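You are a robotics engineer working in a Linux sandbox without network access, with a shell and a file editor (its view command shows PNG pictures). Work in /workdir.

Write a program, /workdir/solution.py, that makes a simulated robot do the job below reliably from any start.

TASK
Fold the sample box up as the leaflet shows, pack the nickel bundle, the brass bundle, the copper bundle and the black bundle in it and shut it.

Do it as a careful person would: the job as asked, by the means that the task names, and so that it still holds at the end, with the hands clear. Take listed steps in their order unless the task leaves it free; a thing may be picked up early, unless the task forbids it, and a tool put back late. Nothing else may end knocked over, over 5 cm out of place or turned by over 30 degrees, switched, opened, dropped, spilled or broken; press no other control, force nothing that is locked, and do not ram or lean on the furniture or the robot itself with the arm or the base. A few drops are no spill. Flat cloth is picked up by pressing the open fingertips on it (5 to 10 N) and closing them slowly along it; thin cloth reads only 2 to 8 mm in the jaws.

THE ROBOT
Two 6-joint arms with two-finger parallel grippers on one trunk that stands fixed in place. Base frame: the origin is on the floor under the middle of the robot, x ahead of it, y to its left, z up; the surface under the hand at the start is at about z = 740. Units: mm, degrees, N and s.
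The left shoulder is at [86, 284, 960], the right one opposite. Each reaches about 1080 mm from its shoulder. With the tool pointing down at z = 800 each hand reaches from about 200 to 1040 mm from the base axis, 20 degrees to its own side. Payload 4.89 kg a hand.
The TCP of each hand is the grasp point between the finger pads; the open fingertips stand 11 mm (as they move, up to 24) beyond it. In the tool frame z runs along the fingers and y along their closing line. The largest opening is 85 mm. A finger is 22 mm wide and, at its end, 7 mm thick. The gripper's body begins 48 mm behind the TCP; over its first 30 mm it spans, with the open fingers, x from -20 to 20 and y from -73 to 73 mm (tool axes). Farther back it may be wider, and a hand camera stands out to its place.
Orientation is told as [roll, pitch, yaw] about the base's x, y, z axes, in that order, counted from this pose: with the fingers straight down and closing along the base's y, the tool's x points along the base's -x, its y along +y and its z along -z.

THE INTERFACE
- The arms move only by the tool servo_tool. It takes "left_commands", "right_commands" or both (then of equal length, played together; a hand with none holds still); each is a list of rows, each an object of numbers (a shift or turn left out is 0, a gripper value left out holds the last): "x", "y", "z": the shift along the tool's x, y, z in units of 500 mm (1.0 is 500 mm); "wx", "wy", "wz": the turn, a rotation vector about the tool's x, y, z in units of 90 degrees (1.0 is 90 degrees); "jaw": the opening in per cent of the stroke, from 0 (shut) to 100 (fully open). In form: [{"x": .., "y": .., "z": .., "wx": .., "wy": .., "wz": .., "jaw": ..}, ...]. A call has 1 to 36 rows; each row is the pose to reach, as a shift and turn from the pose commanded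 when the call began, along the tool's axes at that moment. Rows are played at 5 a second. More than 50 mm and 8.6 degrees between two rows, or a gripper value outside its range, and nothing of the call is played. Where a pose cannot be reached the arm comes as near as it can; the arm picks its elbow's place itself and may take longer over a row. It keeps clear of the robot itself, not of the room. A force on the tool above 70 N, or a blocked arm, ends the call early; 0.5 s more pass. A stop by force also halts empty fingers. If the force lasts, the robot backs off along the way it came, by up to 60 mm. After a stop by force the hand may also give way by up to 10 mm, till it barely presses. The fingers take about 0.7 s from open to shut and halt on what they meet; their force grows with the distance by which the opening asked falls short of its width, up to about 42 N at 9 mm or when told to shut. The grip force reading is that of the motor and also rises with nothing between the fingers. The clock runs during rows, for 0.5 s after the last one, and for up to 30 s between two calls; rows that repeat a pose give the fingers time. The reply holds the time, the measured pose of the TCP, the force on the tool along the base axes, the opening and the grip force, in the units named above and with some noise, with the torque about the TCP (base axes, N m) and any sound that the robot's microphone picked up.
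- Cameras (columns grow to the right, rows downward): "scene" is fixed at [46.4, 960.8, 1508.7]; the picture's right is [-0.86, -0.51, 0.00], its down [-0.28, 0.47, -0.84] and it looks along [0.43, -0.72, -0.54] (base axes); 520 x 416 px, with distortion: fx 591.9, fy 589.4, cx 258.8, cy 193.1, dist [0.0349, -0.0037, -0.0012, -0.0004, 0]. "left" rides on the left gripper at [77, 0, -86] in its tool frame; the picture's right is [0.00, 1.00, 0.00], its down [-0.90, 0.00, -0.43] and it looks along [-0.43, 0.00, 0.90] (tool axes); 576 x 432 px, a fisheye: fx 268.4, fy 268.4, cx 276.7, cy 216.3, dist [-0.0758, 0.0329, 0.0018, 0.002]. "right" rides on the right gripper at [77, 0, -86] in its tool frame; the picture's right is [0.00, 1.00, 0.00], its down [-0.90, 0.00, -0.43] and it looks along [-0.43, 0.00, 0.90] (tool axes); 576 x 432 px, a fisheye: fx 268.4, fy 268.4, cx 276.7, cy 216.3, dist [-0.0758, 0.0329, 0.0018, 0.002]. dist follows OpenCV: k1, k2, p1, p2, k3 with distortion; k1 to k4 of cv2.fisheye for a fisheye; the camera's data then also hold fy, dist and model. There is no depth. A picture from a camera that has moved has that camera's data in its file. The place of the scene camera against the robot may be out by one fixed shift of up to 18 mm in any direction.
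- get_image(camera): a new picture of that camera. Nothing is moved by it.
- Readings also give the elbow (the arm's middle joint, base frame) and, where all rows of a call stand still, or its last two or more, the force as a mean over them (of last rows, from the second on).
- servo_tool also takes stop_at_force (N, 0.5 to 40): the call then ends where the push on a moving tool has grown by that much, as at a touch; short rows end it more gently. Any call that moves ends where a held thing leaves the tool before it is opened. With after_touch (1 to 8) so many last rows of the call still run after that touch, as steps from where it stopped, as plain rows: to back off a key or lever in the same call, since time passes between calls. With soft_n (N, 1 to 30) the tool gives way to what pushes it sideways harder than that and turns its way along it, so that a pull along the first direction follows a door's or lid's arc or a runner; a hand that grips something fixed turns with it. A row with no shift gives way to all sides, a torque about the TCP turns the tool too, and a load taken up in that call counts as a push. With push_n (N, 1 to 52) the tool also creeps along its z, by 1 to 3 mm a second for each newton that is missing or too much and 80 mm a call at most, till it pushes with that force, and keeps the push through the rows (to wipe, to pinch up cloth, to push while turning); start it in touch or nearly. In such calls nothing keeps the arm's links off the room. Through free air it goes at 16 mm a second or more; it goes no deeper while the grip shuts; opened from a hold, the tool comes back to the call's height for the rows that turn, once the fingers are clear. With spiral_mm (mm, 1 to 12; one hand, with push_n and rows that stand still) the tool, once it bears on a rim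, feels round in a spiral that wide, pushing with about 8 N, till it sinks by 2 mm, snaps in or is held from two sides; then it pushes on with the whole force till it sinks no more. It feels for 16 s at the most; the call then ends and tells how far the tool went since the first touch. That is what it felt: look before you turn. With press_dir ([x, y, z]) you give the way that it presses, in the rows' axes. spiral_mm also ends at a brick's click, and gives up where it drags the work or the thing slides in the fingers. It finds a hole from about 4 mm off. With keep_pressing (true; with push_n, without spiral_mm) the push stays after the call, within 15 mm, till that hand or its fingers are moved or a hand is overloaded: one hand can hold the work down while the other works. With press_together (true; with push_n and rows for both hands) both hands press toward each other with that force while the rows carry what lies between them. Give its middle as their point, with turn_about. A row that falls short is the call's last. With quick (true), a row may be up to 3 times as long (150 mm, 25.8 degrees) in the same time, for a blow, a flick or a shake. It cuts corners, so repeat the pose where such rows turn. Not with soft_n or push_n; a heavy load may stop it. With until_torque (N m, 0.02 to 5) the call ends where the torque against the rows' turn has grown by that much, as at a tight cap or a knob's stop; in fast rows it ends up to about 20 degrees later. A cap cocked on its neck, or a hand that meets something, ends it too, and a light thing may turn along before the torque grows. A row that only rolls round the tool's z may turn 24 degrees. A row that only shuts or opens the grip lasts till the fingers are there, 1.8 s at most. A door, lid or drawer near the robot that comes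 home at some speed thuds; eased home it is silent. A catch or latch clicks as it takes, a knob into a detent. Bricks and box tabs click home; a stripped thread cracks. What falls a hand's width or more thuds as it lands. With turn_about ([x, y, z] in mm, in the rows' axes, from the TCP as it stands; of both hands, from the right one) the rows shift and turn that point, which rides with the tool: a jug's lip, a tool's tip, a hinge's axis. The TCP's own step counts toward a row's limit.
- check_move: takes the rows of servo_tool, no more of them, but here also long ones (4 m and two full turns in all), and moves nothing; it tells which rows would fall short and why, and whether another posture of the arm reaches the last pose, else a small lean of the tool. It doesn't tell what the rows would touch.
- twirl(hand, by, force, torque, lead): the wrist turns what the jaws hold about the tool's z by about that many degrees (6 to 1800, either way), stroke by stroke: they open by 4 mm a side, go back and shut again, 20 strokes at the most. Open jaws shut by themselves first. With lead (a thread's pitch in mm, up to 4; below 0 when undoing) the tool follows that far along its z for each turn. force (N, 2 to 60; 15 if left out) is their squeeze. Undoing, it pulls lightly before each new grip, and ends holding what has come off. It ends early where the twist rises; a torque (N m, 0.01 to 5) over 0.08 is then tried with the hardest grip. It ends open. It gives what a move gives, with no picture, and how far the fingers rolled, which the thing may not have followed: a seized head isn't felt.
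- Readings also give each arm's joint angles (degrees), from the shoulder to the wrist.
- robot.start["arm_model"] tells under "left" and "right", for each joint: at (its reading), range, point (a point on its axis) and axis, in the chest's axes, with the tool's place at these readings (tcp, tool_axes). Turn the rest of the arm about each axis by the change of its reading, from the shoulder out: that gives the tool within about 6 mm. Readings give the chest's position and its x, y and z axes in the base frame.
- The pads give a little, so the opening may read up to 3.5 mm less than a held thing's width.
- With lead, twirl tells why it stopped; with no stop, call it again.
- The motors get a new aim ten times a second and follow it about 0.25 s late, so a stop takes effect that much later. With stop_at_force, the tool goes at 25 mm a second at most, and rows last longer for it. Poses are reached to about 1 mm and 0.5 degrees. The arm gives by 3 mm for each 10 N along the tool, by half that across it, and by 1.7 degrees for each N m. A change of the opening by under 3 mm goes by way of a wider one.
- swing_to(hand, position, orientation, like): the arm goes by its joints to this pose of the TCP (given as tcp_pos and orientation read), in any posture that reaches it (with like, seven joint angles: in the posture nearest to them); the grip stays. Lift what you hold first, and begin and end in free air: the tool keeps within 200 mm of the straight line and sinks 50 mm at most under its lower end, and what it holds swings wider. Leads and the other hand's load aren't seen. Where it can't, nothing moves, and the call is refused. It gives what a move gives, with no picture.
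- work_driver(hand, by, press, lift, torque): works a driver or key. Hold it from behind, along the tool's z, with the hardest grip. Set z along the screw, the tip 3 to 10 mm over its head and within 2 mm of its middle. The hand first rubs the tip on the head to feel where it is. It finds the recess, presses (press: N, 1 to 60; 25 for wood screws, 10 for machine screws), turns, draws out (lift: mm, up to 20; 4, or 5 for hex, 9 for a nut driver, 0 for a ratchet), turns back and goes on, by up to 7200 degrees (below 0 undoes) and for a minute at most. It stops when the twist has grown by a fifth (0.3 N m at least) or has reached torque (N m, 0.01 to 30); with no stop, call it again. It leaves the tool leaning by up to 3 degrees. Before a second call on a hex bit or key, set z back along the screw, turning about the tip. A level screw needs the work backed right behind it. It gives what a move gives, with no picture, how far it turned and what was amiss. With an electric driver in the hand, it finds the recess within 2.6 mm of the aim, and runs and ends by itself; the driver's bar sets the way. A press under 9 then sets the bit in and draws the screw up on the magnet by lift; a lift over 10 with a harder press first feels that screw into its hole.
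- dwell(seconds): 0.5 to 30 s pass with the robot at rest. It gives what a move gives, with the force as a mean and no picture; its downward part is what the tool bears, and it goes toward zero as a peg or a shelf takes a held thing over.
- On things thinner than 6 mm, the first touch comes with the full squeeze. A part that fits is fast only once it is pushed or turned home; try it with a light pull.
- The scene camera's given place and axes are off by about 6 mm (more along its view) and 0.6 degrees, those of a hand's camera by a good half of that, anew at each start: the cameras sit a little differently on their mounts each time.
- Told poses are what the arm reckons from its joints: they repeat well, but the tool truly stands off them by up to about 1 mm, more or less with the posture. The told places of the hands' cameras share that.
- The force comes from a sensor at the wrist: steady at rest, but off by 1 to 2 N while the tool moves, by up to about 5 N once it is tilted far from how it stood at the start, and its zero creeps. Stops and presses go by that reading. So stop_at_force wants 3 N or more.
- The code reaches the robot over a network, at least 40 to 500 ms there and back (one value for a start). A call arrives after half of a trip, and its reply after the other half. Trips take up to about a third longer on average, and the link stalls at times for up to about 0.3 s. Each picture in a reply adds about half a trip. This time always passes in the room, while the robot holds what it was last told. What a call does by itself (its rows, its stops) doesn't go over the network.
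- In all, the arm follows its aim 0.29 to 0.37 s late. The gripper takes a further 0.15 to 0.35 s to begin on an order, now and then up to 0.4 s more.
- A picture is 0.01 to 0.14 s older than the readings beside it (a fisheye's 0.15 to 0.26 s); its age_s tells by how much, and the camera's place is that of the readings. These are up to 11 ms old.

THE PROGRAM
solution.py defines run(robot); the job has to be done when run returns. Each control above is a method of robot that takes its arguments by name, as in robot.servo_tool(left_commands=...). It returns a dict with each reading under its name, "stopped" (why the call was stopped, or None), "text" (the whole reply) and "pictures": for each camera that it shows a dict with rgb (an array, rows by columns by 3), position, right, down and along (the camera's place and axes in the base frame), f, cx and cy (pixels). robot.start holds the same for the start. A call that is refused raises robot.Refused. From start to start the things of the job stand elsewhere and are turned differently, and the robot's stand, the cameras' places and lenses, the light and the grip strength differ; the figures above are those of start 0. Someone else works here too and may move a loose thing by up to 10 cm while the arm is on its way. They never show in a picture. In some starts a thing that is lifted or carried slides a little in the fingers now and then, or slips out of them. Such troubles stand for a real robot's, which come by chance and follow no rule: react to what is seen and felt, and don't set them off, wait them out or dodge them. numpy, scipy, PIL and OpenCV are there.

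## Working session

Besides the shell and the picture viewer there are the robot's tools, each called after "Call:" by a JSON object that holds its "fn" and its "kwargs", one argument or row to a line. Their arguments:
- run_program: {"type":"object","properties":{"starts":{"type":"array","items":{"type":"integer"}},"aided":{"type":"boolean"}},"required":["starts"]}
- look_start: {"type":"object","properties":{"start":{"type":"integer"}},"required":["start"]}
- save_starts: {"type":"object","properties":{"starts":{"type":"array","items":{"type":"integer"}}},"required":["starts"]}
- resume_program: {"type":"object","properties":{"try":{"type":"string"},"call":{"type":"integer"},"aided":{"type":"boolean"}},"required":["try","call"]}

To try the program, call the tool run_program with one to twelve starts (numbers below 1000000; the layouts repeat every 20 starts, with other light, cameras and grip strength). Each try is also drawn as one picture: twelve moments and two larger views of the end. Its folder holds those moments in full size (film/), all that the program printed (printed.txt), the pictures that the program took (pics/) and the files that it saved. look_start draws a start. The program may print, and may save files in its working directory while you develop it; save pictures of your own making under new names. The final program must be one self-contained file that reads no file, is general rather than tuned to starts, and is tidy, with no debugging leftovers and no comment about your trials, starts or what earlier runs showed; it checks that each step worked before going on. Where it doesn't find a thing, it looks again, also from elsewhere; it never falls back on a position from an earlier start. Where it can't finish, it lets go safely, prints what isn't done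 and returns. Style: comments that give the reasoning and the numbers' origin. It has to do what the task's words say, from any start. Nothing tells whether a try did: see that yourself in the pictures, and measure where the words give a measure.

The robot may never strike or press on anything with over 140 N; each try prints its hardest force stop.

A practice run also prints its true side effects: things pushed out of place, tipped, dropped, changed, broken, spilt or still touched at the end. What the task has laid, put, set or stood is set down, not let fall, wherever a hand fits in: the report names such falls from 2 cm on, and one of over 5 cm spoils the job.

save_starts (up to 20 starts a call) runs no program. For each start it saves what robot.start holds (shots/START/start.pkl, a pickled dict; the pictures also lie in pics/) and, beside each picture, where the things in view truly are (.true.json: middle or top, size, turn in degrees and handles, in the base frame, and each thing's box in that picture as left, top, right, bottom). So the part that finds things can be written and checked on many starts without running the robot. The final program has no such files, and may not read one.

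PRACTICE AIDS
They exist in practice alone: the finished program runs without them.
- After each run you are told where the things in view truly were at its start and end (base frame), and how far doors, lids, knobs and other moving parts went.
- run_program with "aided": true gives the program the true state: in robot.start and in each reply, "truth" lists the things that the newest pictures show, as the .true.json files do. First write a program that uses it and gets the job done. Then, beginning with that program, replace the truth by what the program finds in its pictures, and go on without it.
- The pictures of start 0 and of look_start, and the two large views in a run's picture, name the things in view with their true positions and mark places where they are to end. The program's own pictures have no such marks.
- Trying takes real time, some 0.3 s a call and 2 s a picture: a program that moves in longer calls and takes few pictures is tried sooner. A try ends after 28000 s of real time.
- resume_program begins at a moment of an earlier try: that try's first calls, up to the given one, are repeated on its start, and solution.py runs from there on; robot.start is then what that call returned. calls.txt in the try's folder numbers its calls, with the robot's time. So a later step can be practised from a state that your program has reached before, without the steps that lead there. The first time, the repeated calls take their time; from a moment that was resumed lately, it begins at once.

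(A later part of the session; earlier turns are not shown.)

```bash
cd /workdir && ./LT 049/313 | cut -c1-200 | tail -70; ls runs/049_start313; cat src/z_dev.py
```

```text
 :1165  F(38.0,-92.0,79.3) F(-1,-0,0) j75.6 |  
 :1166  F(38.1,-69.3,59.8) F(-1,-1,1) j75.6 |  
 :1168  F(37.8,-62.4,53.3) F(-1,-3,-1) j25.6 | FRW=86 
 :1168  F(37.0,-61.1,45.7) F(-2,-2,2) j25.6 | FRW=85 
 :1168  F(37.6,-59.1,41.5) F(1,-1,8) j26.5 | FRW=88 WT=7 IW=95 NFE=89 FS=79 FFE=92 
 :1168  F(37.1,-58.4,36.8) F(-1,-1,7) j26.0 | FRW=90 WT=10 IW=108 NS=81 NFE=90 FS=81 FFE=90 
 :1168  F(37.0,-57.0,34.3) F(0,2,19) j26.5 | FRW=91 WT=15 IW=110 NS=82 NFE=91 FS=82 FFE=91 
 :1168  F(36.8,-57.2,29.4) F(-1,6,17) j22.4 | FRW=89 WT=23 IW=115 NS=84 NFE=90 FS=84 FFE=90 
 :1168  F(37.0,-59.7,25.5) F(-0,9,13) j18.3 | FRW=90 WT=35 IW=118 NS=85 FS=85 
 :1168  F(36.8,-62.7,21.3) F(-0,7,7) j12.0 | WT=48 IW=122 NS=87 FS=87 
 :1172  F(37.1,-64.0,20.1) F(-3,5,4) j9.2 | FRW=91 WT=57 
  injected failure
 :1175  F(37.6,-62.6,53.5) F(-1,-2,-0) j25.6 | FRW=86 WT=25 IW=82 NS=80 NFE=89 FS=80 FFE=89 
 :1176  F(37.4,-69.6,59.4) F(-1,-0,0) j74.8 | FRW=52 IW=80 NS=79 NFE=87 FS=78 FFE=86 
 :1177  F(37.9,-90.9,53.8) F(-1,-0,1) j74.8 |  
!! HITCH the tabs did not click into their slots
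 :1165  F(38.3,-90.5,79.7) F(-1,-1,1) j74.8 |  
 :1166  F(37.7,-68.2,59.5) F(-1,-1,1) j74.8 |  
 :1168  F(38.1,-61.7,53.3) F(-0,-3,-1) j26.0 | FRW=88 WT=22 IW=76 NFE=89 FS=80 FFE=100 
 :1168  F(37.4,-60.9,45.5) F(-2,-3,2) j25.6 | FRW=86 FS=78 FFE=89 
 :1168  F(38.0,-59.2,41.2) F(-0,-1,5) j26.0 | FRW=88 IW=81 NFE=90 FS=79 FFE=90 
 :1168  F(37.7,-58.8,40.3) F(2,-3,16) j26.5 | FRW=91 WT=19 IW=89 NS=80 NFE=93 FS=80 FFE=93 
 :1168  F(37.2,-56.9,36.6) F(2,-0,26) j27.6 | FRW=89 WT=24 IW=101 NS=82 NFE=90 FS=82 FFE=90 
 :1168  F(36.7,-59.4,31.1) F(1,1,22) j21.1 | WT=34 IW=106 NS=84 NFE=89 FS=84 FFE=89 
 :1168  F(36.7,-60.9,26.2) F(0,3,16) j18.1 | WT=42 IW=111 NS=85 NFE=90 FS=85 FFE=90 
 :1168  F(36.9,-63.8,20.7) F(-1,1,5) j10.8 | FRW=90 WT=54 IW=121 NS=87 FS=87 
 :1172  F(37.2,-64.6,19.7) F(-3,1,3) j9.2 | FRW=91 WT=58 
  injected failure
 :1175  F(38.1,-62.2,53.5) F(-2,-1,-1) j25.6 | FRW=88 WT=28 IW=83 NS=80 NFE=89 FS=80 FFE=89 
 :1176  F(38.0,-69.0,60.1) F(-2,-0,1) j75.6 | FRW=52 WT=27 IW=79 NS=79 NFE=86 FS=78 FFE=86 
 :1177  F(38.2,-90.6,54.3) F(-1,-0,1) j75.6 |  
!! HITCH the tabs did not click into their slots
 :1165  F(38.3,-91.2,80.0) F(-2,-1,0) j75.6 |  
 :1166  F(38.2,-69.5,60.0) F(-1,-1,0) j75.6 |  
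 :1168  F(38.0,-63.7,53.2) F(-2,-3,-0) j25.6 | FRW=86 WT=25 IW=74 FS=79 FFE=102 
 :1168  F(38.4,-61.3,45.5) F(-1,-3,1) j25.6 | FS=78 FFE=88 
 :1168  F(37.3,-60.0,41.4) F(0,-1,6) j25.6 | FRW=88 WT=23 IW=80 NFE=89 FS=79 FFE=91 
 :1168  F(37.3,-59.6,39.7) F(2,-2,15) j26.0 | FRW=91 WT=20 IW=90 NS=80 NFE=93 FS=81 FFE=93 
 :1168  F(36.7,-56.6,36.4) F(2,5,25) j28.0 | FRW=90 WT=25 IW=99 NS=82 NFE=91 FS=82 FFE=91 
 :1168  F(36.7,-59.6,33.6) F(3,6,30) j21.1 | FRW=89 WT=31 IW=104 NS=83 NFE=89 FS=83 FFE=89 
 :1168  F(36.3,-60.9,27.5) F(-1,7,19) j18.1 | WT=42 IW=110 NS=85 FS=85 
 :1168  F(37.2,-64.0,20.1) F(0,1,-2) j10.8 | FRW=90 WT=54 IW=120 NS=87 NFE=90 FS=87 FFE=90 STOP row 1 (left hand)
 :1168  F(37.2,-63.3,17.6) F(-2,8,-0) j12.7 | FRW=91 WT=46 IW=124  
 :1172  F(37.1,-65.2,17.1) F(-3,4,-0) j9.2 | WT=56 IW=123 NS=88 FS=88 
 p:1200  R(-45.2,-63.8,103.5) F(0,-0,-0) |  
 p:1201  R(-45.0,-63.8,60.6) F(0,0,-0) |  
 p:1202  R(-45.4,-63.9,52.1) F(0,-1,-0) | WT=59 STOP row 6 (right hand)
 p:1205  R(-45.7,-65.1,51.1) F(5,6,34) | WT=60 IW=119  
 p:1208  F(37.1,-66.4,16.2) F(1,-2,10) j9.7 | FRW=90 WT=68 IW=112 BW=-1 
 p:1208  F(36.9,-66.6,16.1) F(-2,-2,-0) j9.9 | WT=81 IW=100 NS=89 FS=89  heard: click, click
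 p:1215  R(-45.2,-63.6,52.1) F(0,1,-1) | BW=0 
 p:1216  R(-45.4,35.6,121.9) F(0,-0,-1) |  
 :1179  F(36.9,-65.2,16.3) F(0,-0,-0) j25.2 | FRW=89 WT=79  
 :1180  F(37.2,-65.4,104.0) F(-0,0,-1) j25.2 |  
calls.txt
film
film.png
log.txt
meta.pkl
pics
printed.txt
solution.py
state.pkl
# ======================= dev overlay =======================
import pickle, time, traceback, sys
np.set_printoptions(precision=1,suppress=True,linewidth=200)
_LOG=open("log.txt","w"); _T0=time.time()
def log(*a): _LOG.write(" ".join(map(str,a))+"\n"); _LOG.flush()
class Spy:
    def __init__(s,robot): s.r=robot; s.start=robot.start; s.Refused=robot.Refused; s.n=0; s.T={}; s.last={}; s.job=None; s.new={}; s.take(robot.start); s.t=0; s.meta={}
    def take(s,r):
        s.new={t['name']:t for t in r.get('truth',[]) or []}; s.T.update(s.new)
    def bends(s,T=None):
        o={}; T=s.T if T is None else T
        if not s.job or not s.job.box: return o
        for n in PANELS:
            k=n.replace('wing','lid wing').replace('flap','lid flap').replace('near','right' if s.job.box.handed>0 else 'left').replace('far','left' if s.job.box.handed>0 else 'right')
            if 'sample box '+k in T: o[n]=T['sample box '+k]['now']
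        return o
    def place(s):
        b=s.T.get('sample box')
        if b is None: return None
        return np.array([*b['centre'][:2],b['yaw']+90.])
    def err(s):
        p=s.place(); b=s.job.box
        if p is None or b is None: return ''
        d=b.vector(np.eye(3))@np.r_[b.place[:2]-p[:2],0]; return 'err(%.1f,%.1f,%.1f)'%(d[0],d[1],wrap(b.place[2]-p[2]))
    def state(s):
        cur={''.join(w[0] for w in k.split()).upper() if ' ' in k else k:round(v) for k,v in s.bends(s.new).items()}
        if 'FW' in cur and 0: pass
        cur={}
        for k,v in s.bends(s.new).items(): cur[SH[k]]=round(v)
        b=s.new.get('sample box')
        if b: cur['box']='%d,%d,y%.0f'%(*b['centre'][:2],b['yaw'])+(',t%.0f'%b['tilt'] if b['tilt']>1 else '')
        for n in BUNDLES:
            t=s.new.get(n+' bundle')
            if t and (n not in s.last or np.linalg.norm(np.subtract(t['centre'],s.last[n+'_']))>2):
                cur[n]='%d,%d,%d'%tuple(t['centre']); s.last[n+'_']=t['centre']
        o=' '.join('%s=%s'%(k,v) for k,v in cur.items() if s.last.get(k,0)!=v); s.last.update(cur); return o
    def __getattr__(s,name):
        def f(**k):
            s.n+=1
            r=getattr(s.r,name)(**k); s.take(r)
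            fr=[x for x in traceback.extract_stack()[:-1] if x.name not in('call','play','move','travel','grip','wait','look','<listcomp>','<dictcomp>')][-1]
            s.t=r.get('time_s',s.t); o='#%d %.0fs %s:%d %s'%(s.n,s.t,fr.name,fr.lineno,{'servo_tool':'','get_image':'LOOK'}.get(name,name))
            b=s.job.box
            for h in SIDE:
                if h+'_commands' in k and name=='servo_tool' and b is not None:
                    s.job.rig.reading=r; F=np.array(r[h+'_contact_force'])@b.axes().T
                    o+=' %s(%.1f,%.1f,%.1f) F(%.0f,%.0f,%.0f)'%('F' if h==s.job.front else 'R',*b.local(s.job.rig.tip(h)),*F)+(' j%.1f'%r[h+'_opening'] if r[h+'_opening']>.5 else '')
            if name=='get_image':
                s.meta[s.n]=dict(hand=k['camera'],poses={h:s.job.rig.pose(h) for h in SIDE},box=b and (b.place.copy(),b.handed,dict(b.bend)),corr=copy.deepcopy(s.job.rig.corrections),place=s.place(),bend=s.bends(),opening=s.job.rig.opening(k['camera']),where=[x.name for x in traceback.extract_stack()[-5:-2]],T={n:s.T.get(n+' bundle') for n in BUNDLES})
                pickle.dump(s.meta,open('meta.pkl','wb'))
            extra=[l for l in r.get('text','').split('\n') if l.startswith('heard') or 'short' in l]; extra=[e[:150] for e in extra]
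            log(o,'|',s.state(),('STOP '+str(r['stopped'])[:110]) if r.get('stopped') else '',*extra)
            return r
        return f
SH={'near side':'NS','far side':'FS','near front ear':'NFE','far front ear':'FFE','near back ear':'NBE','far back ear':'FBE','front wall':'FRW','wall top':'WT','inner wall':'IW','back wall':'BW','lid':'LID','near wing':'NW','far wing':'FW','flap':'FLAP'}
_fit,_mb,_fb,_cp=fit_box,measure_bend,find_bundles,choose_place
def fit_box(*a,**k):
    b,q=_fit(*a,**k); old=SPY.job.box; SPY.job.box=b; log('  fit %.2f'%q,b.place,SPY.err(),*a[2:]); SPY.job.box=old; return b,q
def measure_bend(v,b,n,an):
    r=_mb(v,b,n,an); log('  bend',n,r,'true',SPY.bends().get(n)); return r
def find_bundles(*a,**k):
    r=_fb(*a,**k); o=''
    for n,p in r.items():
        t=SPY.T.get(n+' bundle'); o+=' %s %s'%(n,p if not t else 'err'+str(np.r_[p[:2]-t['centre'][:2],wrap(2*(p[2]-t['yaw']-90))/2]))
    log('  bundles',o); return r
_bt=bundles_in_tray
def bundles_in_tray(v,b):
    r=_bt(v,b); log('  tray',*['%d,%d,%d'%(*b.local([*p[:2],TABLE])[:2],wrap(2*(p[2]-b.place[2]))/2) for p in r]); return r
def choose_place(b,*a):
    r=_cp(b,*a); log('  move',r-b.place); return r
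_att=Job.attempt
def _attempt(self,step,*a):
    def f(*a):
        try: return step(*a)
        except Hitch as e: log('!! HITCH',e); raise
    return _att(self,f,*a)
Job.attempt=_attempt
_run=run
def run(robot):
    global SPY
    SPY=Spy(robot); job=SPY.job=Job(SPY); steps=job.steps(); first=0; hist={}
    if RESUME:
        hist=pickle.load(open(RESUME[0],'rb')); first=RESUME[1]; SPY.n,d,rd,bx=hist[first]
        job.__dict__.update(d); job.rig.__dict__.update(rd)
        if bx: job.box=Box(bx[0]); job.box.handed=bx[1]; job.box.bend=bx[2]
        hist={k:v for k,v in hist.items() if k<=first}
    for i,(what,*step) in enumerate(steps):
        if i<first: continue
        b=job.box
        hist[i]=copy.deepcopy((SPY.n,{k:v for k,v in job.__dict__.items() if k not in('rig','box')},{k:v for k,v in job.rig.__dict__.items() if k not in('robot','reading')},b and (b.place,b.handed,b.bend))); pickle.dump(hist,open('state.pkl','wb'))
        log('== step %d call %d %s  [%.0fs/%.0f]'%(i,SPY.n,what,SPY.t,time.time()-_T0))
        if i>=UNTIL: break
        try: job.attempt(*step)
        except Exception as e:
            log('!! FAILED',what,repr(e),traceback.format_exc()[-600:] if not isinstance(e,Hitch) else ''); break
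    else:
        log('== DONE [%.0fs/%.0f]'%(SPY.t,time.time()-_T0))
    log('== end',{SH[k]:round(v) for k,v in SPY.bends().items()},[(n[:2],job.box.local(SPY.T[n+' bundle']['centre'])) for n in BUNDLES if n+' bundle' in SPY.T and job.box])
    if 'extra' in globals(): extra(job)
```

```bash
cd /workdir && grep -n -E "bundles|move \[|HITCH|== step|fit " runs/049_start313/log.txt | cut -c1-220 | tail -40; grep -n -E "bundles" runs/049_start313/log.txt | head
```

```text
6:  fit 0.92 [447.1   1.2 242.9] err(0.0,-2.4,-0.1) [-0.6  0.2 -1.2 -0.  -0.5 -0.2]
14:  fit 0.95 [447.1   0.2 243.1] err(-0.5,-1.5,0.1) [-1.8 -1.1 -1.3  0.2 -0.5 -0.1]
22:  fit 0.94 [447.    0.4 243.1] err(-0.2,-1.7,0.1) [ 0.9  2.7 -6.  -0.1  0.  -0. ]
23:  bundles  black err[1.  1.2 0. ] brass err[-0.1  0.7  1.1] copper err[ 3.7 -2.8  1.9] nickel err[ 110.5 -484.5  -56. ]
24:== step 1 call 17 fold one side up  [33s/75]
27:  fit 0.87 [446.8  -0.5 243. ] err(-0.5,-0.8,-0.0)
34:  fit 0.96 [447.3   0.  243.1] err(-0.7,-1.5,0.1)
48:  fit 0.97 [451.1  -0.4 243.6] err(-0.3,-1.9,0.6)
50:== step 2 call 38 slide the blank to where there is room  [88s/167]
51:  move [0. 0. 0.]
52:== step 3 call 38 fold the other side up  [88s/167]
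65:  fit 0.94 [449.9  -0.5 243.2] err(-0.1,-1.7,0.2)
67:== step 4 call 50 turn the back ears in  [119s/215]
78:  fit 0.95 [449.9  -0.2 243.2] err(0.0,-2.0,0.2)
83:== step 5 call 60 turn the front ears in  [156s/260]
89:  fit 0.94 [446.8  -0.8 243.3] err(1.2,0.4,0.3)
96:  fit 0.99 [448.9   1.2 243.3] err(0.2,-2.4,0.3)
107:  fit 0.98 [449.5   1.2 243.3] err(-0.8,-1.8,0.3)
112:== step 6 call 81 stand the sides upright  [216s/345]
125:  fit 0.87 [450.1   1.5 243.5] err(-0.3,-1.9,0.5)
128:== step 7 call 93 crease the inner wall  [240s/396]
140:  fit 0.94 [450.5   1.9 243.4] err(-0.5,-2.3,0.4)
142:== step 8 call 104 raise the front wall  [270s/457]
154:  fit 0.94 [450.4   1.7 243.4] err(-0.5,-2.2,0.4)
156:== step 9 call 115 roll the front wall over and latch it  [300s/500]
172:!! HITCH the tabs did not click into their slots
181:  fit 0.78 [449.1   1.1 243.4] err(-0.1,-2.4,0.4)
182:  bundles  black err[1.1 1.1 0. ] brass err[ 2.8  4.6 -1.4] copper err[ 4.3  3.5 -2.1]
184:  move [0. 0. 0.]
187:  fit 0.94 [447.7  -0.4 243.3] err(0.5,-0.4,0.3)
194:  fit 0.95 [449.5   1.  243.4] err(0.0,-1.2,0.4)
210:!! HITCH the tabs did not click into their slots
219:  fit 0.81 [450.2   1.7 243.6] err(-0.4,-2.0,0.6)
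220:  bundles  black err[0.9 1.5 0. ] copper err[ 4.8 -2.4 -1.2] brass err[ 3.   6.1 -0.8] nickel err[-158.3 -369.5   79.4]
222:  move [-24.  84.   0.]
232:  fit 0.94 [422.2  87.1 243.5] err(0.3,-1.1,0.5)
235:  fit 0.95 [421.2  85.9 243.3] err(0.6,0.4,0.3)
242:  fit 0.95 [422.8  87.1 243.5] err(-0.2,-1.3,0.5)
270:  fit 0.97 [424.8  89.4 243.9] err(-0.1,-1.6,-0.1)
272:== step 10 call 213 slide the box to where there is room  [511s/749]
1:== step 0 call 0 find the blank and the bundles  [0s/0]
23:  bundles  black err[1.  1.2 0. ] brass err[-0.1  0.7  1.1] copper err[ 3.7 -2.8  1.9] nickel err[ 110.5 -484.5  -56. ]
182:  bundles  black err[1.1 1.1 0. ] brass err[ 2.8  4.6 -1.4] copper err[ 4.3  3.5 -2.1]
220:  bundles  black err[0.9 1.5 0. ] copper err[ 4.8 -2.4 -1.2] brass err[ 3.   6.1 -0.8] nickel err[-158.3 -369.5   79.4]
```

```bash
cd /workdir && ls runs/049_start313/pics | head -8; ls -d runs/*313*; for d in runs/04[38]_start*; do echo $d $(grep -E "bundles" $d/log.txt | head -1 | cut -c1-200); done; cat M
```

```text
000_left.json
000_left.png
000_right.json
000_right.png
000_scene.json
000_scene.png
002_left.json
002_left.png
runs/048_start313
runs/049_start313
runs/043_start200 == step 0 call 0 find the blank and the bundles [0s/0]
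runs/043_start202 == step 0 call 0 find the blank and the bundles [0s/0]
runs/043_start203 == step 0 call 0 find the blank and the bundles [0s/0]
runs/043_start205 == step 0 call 0 find the blank and the bundles [0s/0]
runs/043_start210 == step 0 call 0 find the blank and the bundles [0s/0]
runs/043_start211 == step 0 call 0 find the blank and the bundles [0s/0]
runs/043_start213 == step 0 call 0 find the blank and the bundles [0s/0]
runs/043_start215 == step 0 call 0 find the blank and the bundles [0s/0]
runs/043_start216 == step 0 call 0 find the blank and the bundles [0s/0]
runs/043_start217 == step 0 call 0 find the blank and the bundles [0s/0]
runs/043_start218 == step 0 call 0 find the blank and the bundles [0s/0]
runs/043_start219 == step 0 call 0 find the blank and the bundles [0s/0]
runs/048_start300 == step 0 call 0 find the blank and the bundles [0s/0]
runs/048_start301 == step 0 call 0 find the blank and the bundles [0s/0]
runs/048_start302 == step 0 call 0 find the blank and the bundles [0s/0]
runs/048_start304 == step 0 call 0 find the blank and the bundles [0s/0]
runs/048_start306 == step 0 call 0 find the blank and the bundles [0s/0]
runs/048_start307 == step 0 call 0 find the blank and the bundles [0s/0]
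runs/048_start308 == step 0 call 0 find the blank and the bundles [0s/0]
runs/048_start309 == step 0 call 0 find the blank and the bundles [0s/0]
runs/048_start312 == step 0 call 0 find the blank and the bundles [0s/0]
runs/048_start313 == step 0 call 0 find the blank and the bundles [0s/0]
runs/048_start314 == step 0 call 0 find the blank and the bundles [0s/0]
runs/048_start319 == step 0 call 0 find the blank and the bundles [0s/0]
#!/usr/bin/env python3
import sys,glob,os
from PIL import Image
d=sorted(glob.glob('/workdir/runs/*/'))[-1]
a=sys.argv[1:]
if a and a[0].startswith('@'):
    k=a[0][1:].split('/'); d=glob.glob('/workdir/runs/%s_start%s/'%(k[0],k[1] if len(k)>1 else '*'))[0]; a=a[1:]
fs=[f for f in sorted(glob.glob(d+'pics/*.png')) if not os.path.basename(f).startswith('000')]
if a: fs=[fs[int(i)] for i in a]
n=min(3,len(fs)); W=Image.new('RGB',(576*n,432*((len(fs)+n-1)//n)))
for i,p in enumerate(fs): W.paste(Image.open(p),((i%n)*576,(i//n)*432)); print(os.path.basename(p),end=' ')
W.save('/workdir/pics/t.png')
```

```bash
cd /workdir && for d in runs/04[38]_start*; do echo ${d#runs/} $(grep -E "^  bundles" $d/log.txt | head -1 | cut -c10-200); done; echo; grep -n -E "^  bundles|move \[|HITCH|== step 1[5-9]" runs/048_start313/log.txt | cut -c1-200; ./M @049/313 0 1
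```

```text
043_start200 black err[2.3 0.9 0.2] nickel err[ 5.5 5. -0.6] copper err[ 2.1 -0.9 6.8] brass err[-2.5 2. 2.6]
043_start202 nickel err[-0.1 -1.6 0. ] black err[ 0.5 -1.6 -3. ] brass err[ 1. -1.4 0. ] copper err[ 3.6 -0. 0. ]
043_start203 nickel err[0.8 0.4 0. ] black err[-0.2 0. 2. ] brass err[ 0.4 1. -0.8] copper err[ 1.3 -1. -0.6]
043_start205 nickel err[ 2. 0.2 -0.1] black err[ 0.5 -2. 0.6] brass err[ 2.7 -3.1 -1. ] copper err[ 1.5 0.6 -1. ]
043_start210 black err[ 1. 1.2 -1.5] brass err[ 2.7 1.3 -1.3] nickel err[ 4.5 -3. 0.8] copper err[ 2.8 -2.9 0.2]
043_start211 nickel err[ 1.3 0.6 -0.1] black err[ 1.1 -1.8 0. ] brass err[ 1.1 0. -2. ] copper err[-0.9 -1.6 1.3]
043_start213 black err[-1.7 -2.3 0. ] copper err[ 3.6 -1. -5.3] brass err[ 3.5 -0.1 -0.4] nickel err[ 7.7 6.2 -4.5]
043_start215 black err[ 0.1 -2. -0.3] nickel err[1.5 0.3 0.1] brass err[ 0.8 -1. 0.5] copper err[ 2.2 1.6 -1.5]
043_start216 black err[-0.5 -2.5 0. ] nickel err[-0.3 2.5 -1. ] copper err[ 2.5 -1.2 -0.2] brass err[ 2.4 -2.5 0.1]
043_start217 black err[2. 0.2 0.9] brass err[2.2 0.3 1.1] nickel err[ 3.3 1.7 -1. ] copper err[3.1 0. 0.2]
043_start218 black err[-0.9 -1.3 2. ] nickel err[-0. 0.9 -2. ] copper err[ 1.2 -1.5 0.8] brass err[ 1.6 -1.4 2.9]
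043_start219 nickel err[ 1.7 -1.8 1.6] brass err[ 3.6 -6.3 -0.5] black err[-2. 1. -8.3] copper err[ 2.7 6.3 -2.4]
048_start300 black err[ 2.3 1. -0.7] nickel err[5.3 3.8 0. ] brass err[1.4 0.5 3.8] copper err[ 4.2 -3.7 4.6]
048_start301 black err[ 0.7 -1.6 1.2] brass err[ 3.1 -2.3 1. ] nickel err[ 3.3 5.6 -2. ] copper err[ 2. -2.2 -5.2]
048_start302 nickel err[1.3 0.4 0. ] black err[-0.1 -0.1 -3. ] brass err[ 2.8 -0.8 0.5] copper err[1.5 2.3 0. ]
048_start304 brass err[-0.6 -1.4 -0.2] nickel err[ 2.7 -0.8 1. ] black err[-0.2 -0.5 -2. ] copper err[2.2 1.1 0. ]
048_start306 black err[ 1. -2.4 -0.8] nickel err[ 4.5 0.5 -1.1] brass err[ 2.9 -0.3 -1.9] copper err[2.7 1.5 2.2]
048_start307 copper err[ 3.1 -1.7 0.6] brass err[3.3 1.2 3.9] nickel err[ 5.3 4.9 -0.6] black err[ 1.4 -5.4 -0.3]
048_start308 black err[ 1.9 -1. 2.5] nickel err[ 5.2 0. -1.4] brass err[ 3.1 -1.2 0.9] copper err[ 2. 1.5 -1. ]
048_start309 black err[ 1.8 -0.7 1. ] brass err[4.5 0.8 3.5] copper err[3.2 0.4 0.8] nickel err[ 3.9 5.5 -0.1]
048_start312 nickel err[ 3.2 -1.6 0.2] black err[ 1.8 -3.6 -0.3] brass err[ 0.7 -2.6 -0.3] copper err[ 4.6 -0.9 -0.3]
048_start313 black err[1.4 1.1 0. ] brass err[ 4.4 5.5 -1.1] copper err[4.1 2. 4.2]
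048_start314 nickel err[ 2.9 -0.7 0.2] black err[0.9 1.8 3.9] brass err[ 0.4 -0.7 -0.3]
048_start319 nickel err[-0.1 1.3 -0.6] black err[ -0.8 2.2 -10.8] brass err[ 3. -4.7 -0.7] copper err[ 2.4 6.7 -2. ]

23:  bundles  black err[1.4 1.1 0. ] brass err[ 4.4  5.5 -1.1] copper err[4.1 2.  4.2]
50:  move [0. 0. 0.]
163:!! HITCH the tabs did not click into their slots
173:  bundles  black err[1.  1.1 0. ] copper err[ 4.9  2.8 -1.4] brass err[ 4.   4.8 -1. ] nickel err[ 110.4 -484.3  -57.6]
175:  move [0. 0. 0.]
195:!! HITCH the tabs did not click into their slots
205:  bundles  black err[1.9 1.5 0. ] brass err[-0.3  0.4  1. ] copper err[ 3.6 -2.9  3. ]
207:  move [0. 0. 0.]
227:!! HITCH the tabs did not click into their slots
238:  bundles  black err[0.9 1.2 0. ] brass err[ 4.2  5.2 -0.9] copper err[4.6 2.8 0.7] nickel err[ 112.  -491.5  -49.9]
240:  move [0. 0. 0.]
280:  move [ 0.  0. 12.]
381:== step 15 call 299 pack the nickel bundle  [709s/1186]
385:  bundles 
391:  bundles  black err[0.8 0.6 0. ] nickel err[4.8 3.5 0.7] copper err[2.6 1.7 3.2] brass err[-0.1  0.5  1.7]
395:  bundles  nickel err[ 4.8  1.1 -0.4]
412:== step 16 call 321 pack the brass bundle  [763s/1278]
415:  bundles  brass err[ 0.4 -1.8 -1.3]
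434:== step 17 call 338 pack the copper bundle  [796s/1330]
437:  bundles  copper err[ 2.3 -2.1 -0.9]
456:== step 18 call 355 pack the black bundle  [828s/1376]
459:  bundles  black err[1.3 4.4 0. ]
476:== step 19 call 370 shut the lid  [864s/1429]
002_left.png 003_right.png 
```

View /workdir/pics/t.png

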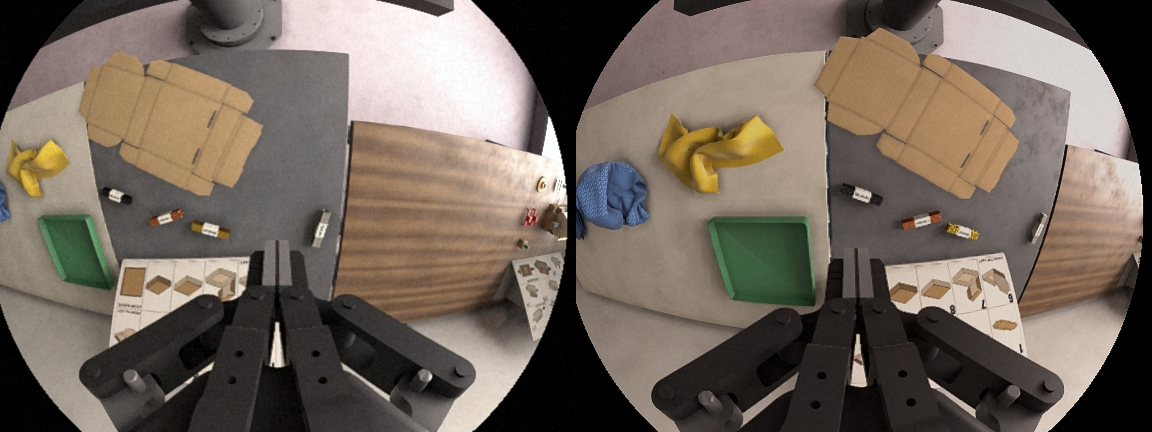

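```bash
cd /workdir && ./mk && tail -3 solution.py && grep -n "RESUME=" solution.py
```

```text
        log('== DONE [%.0fs/%.0f]'%(SPY.t,time.time()-_T0))
    log('== end',{SH[k]:round(v) for k,v in SPY.bends().items()},[(n[:2],job.box.local(SPY.T[n+' bundle']['centre'])) for n in BUNDLES if n+' bundle' in SPY.T and job.box])
    if 'extra' in globals(): extra(job)
1451:RESUME=None; UNTIL=99
```

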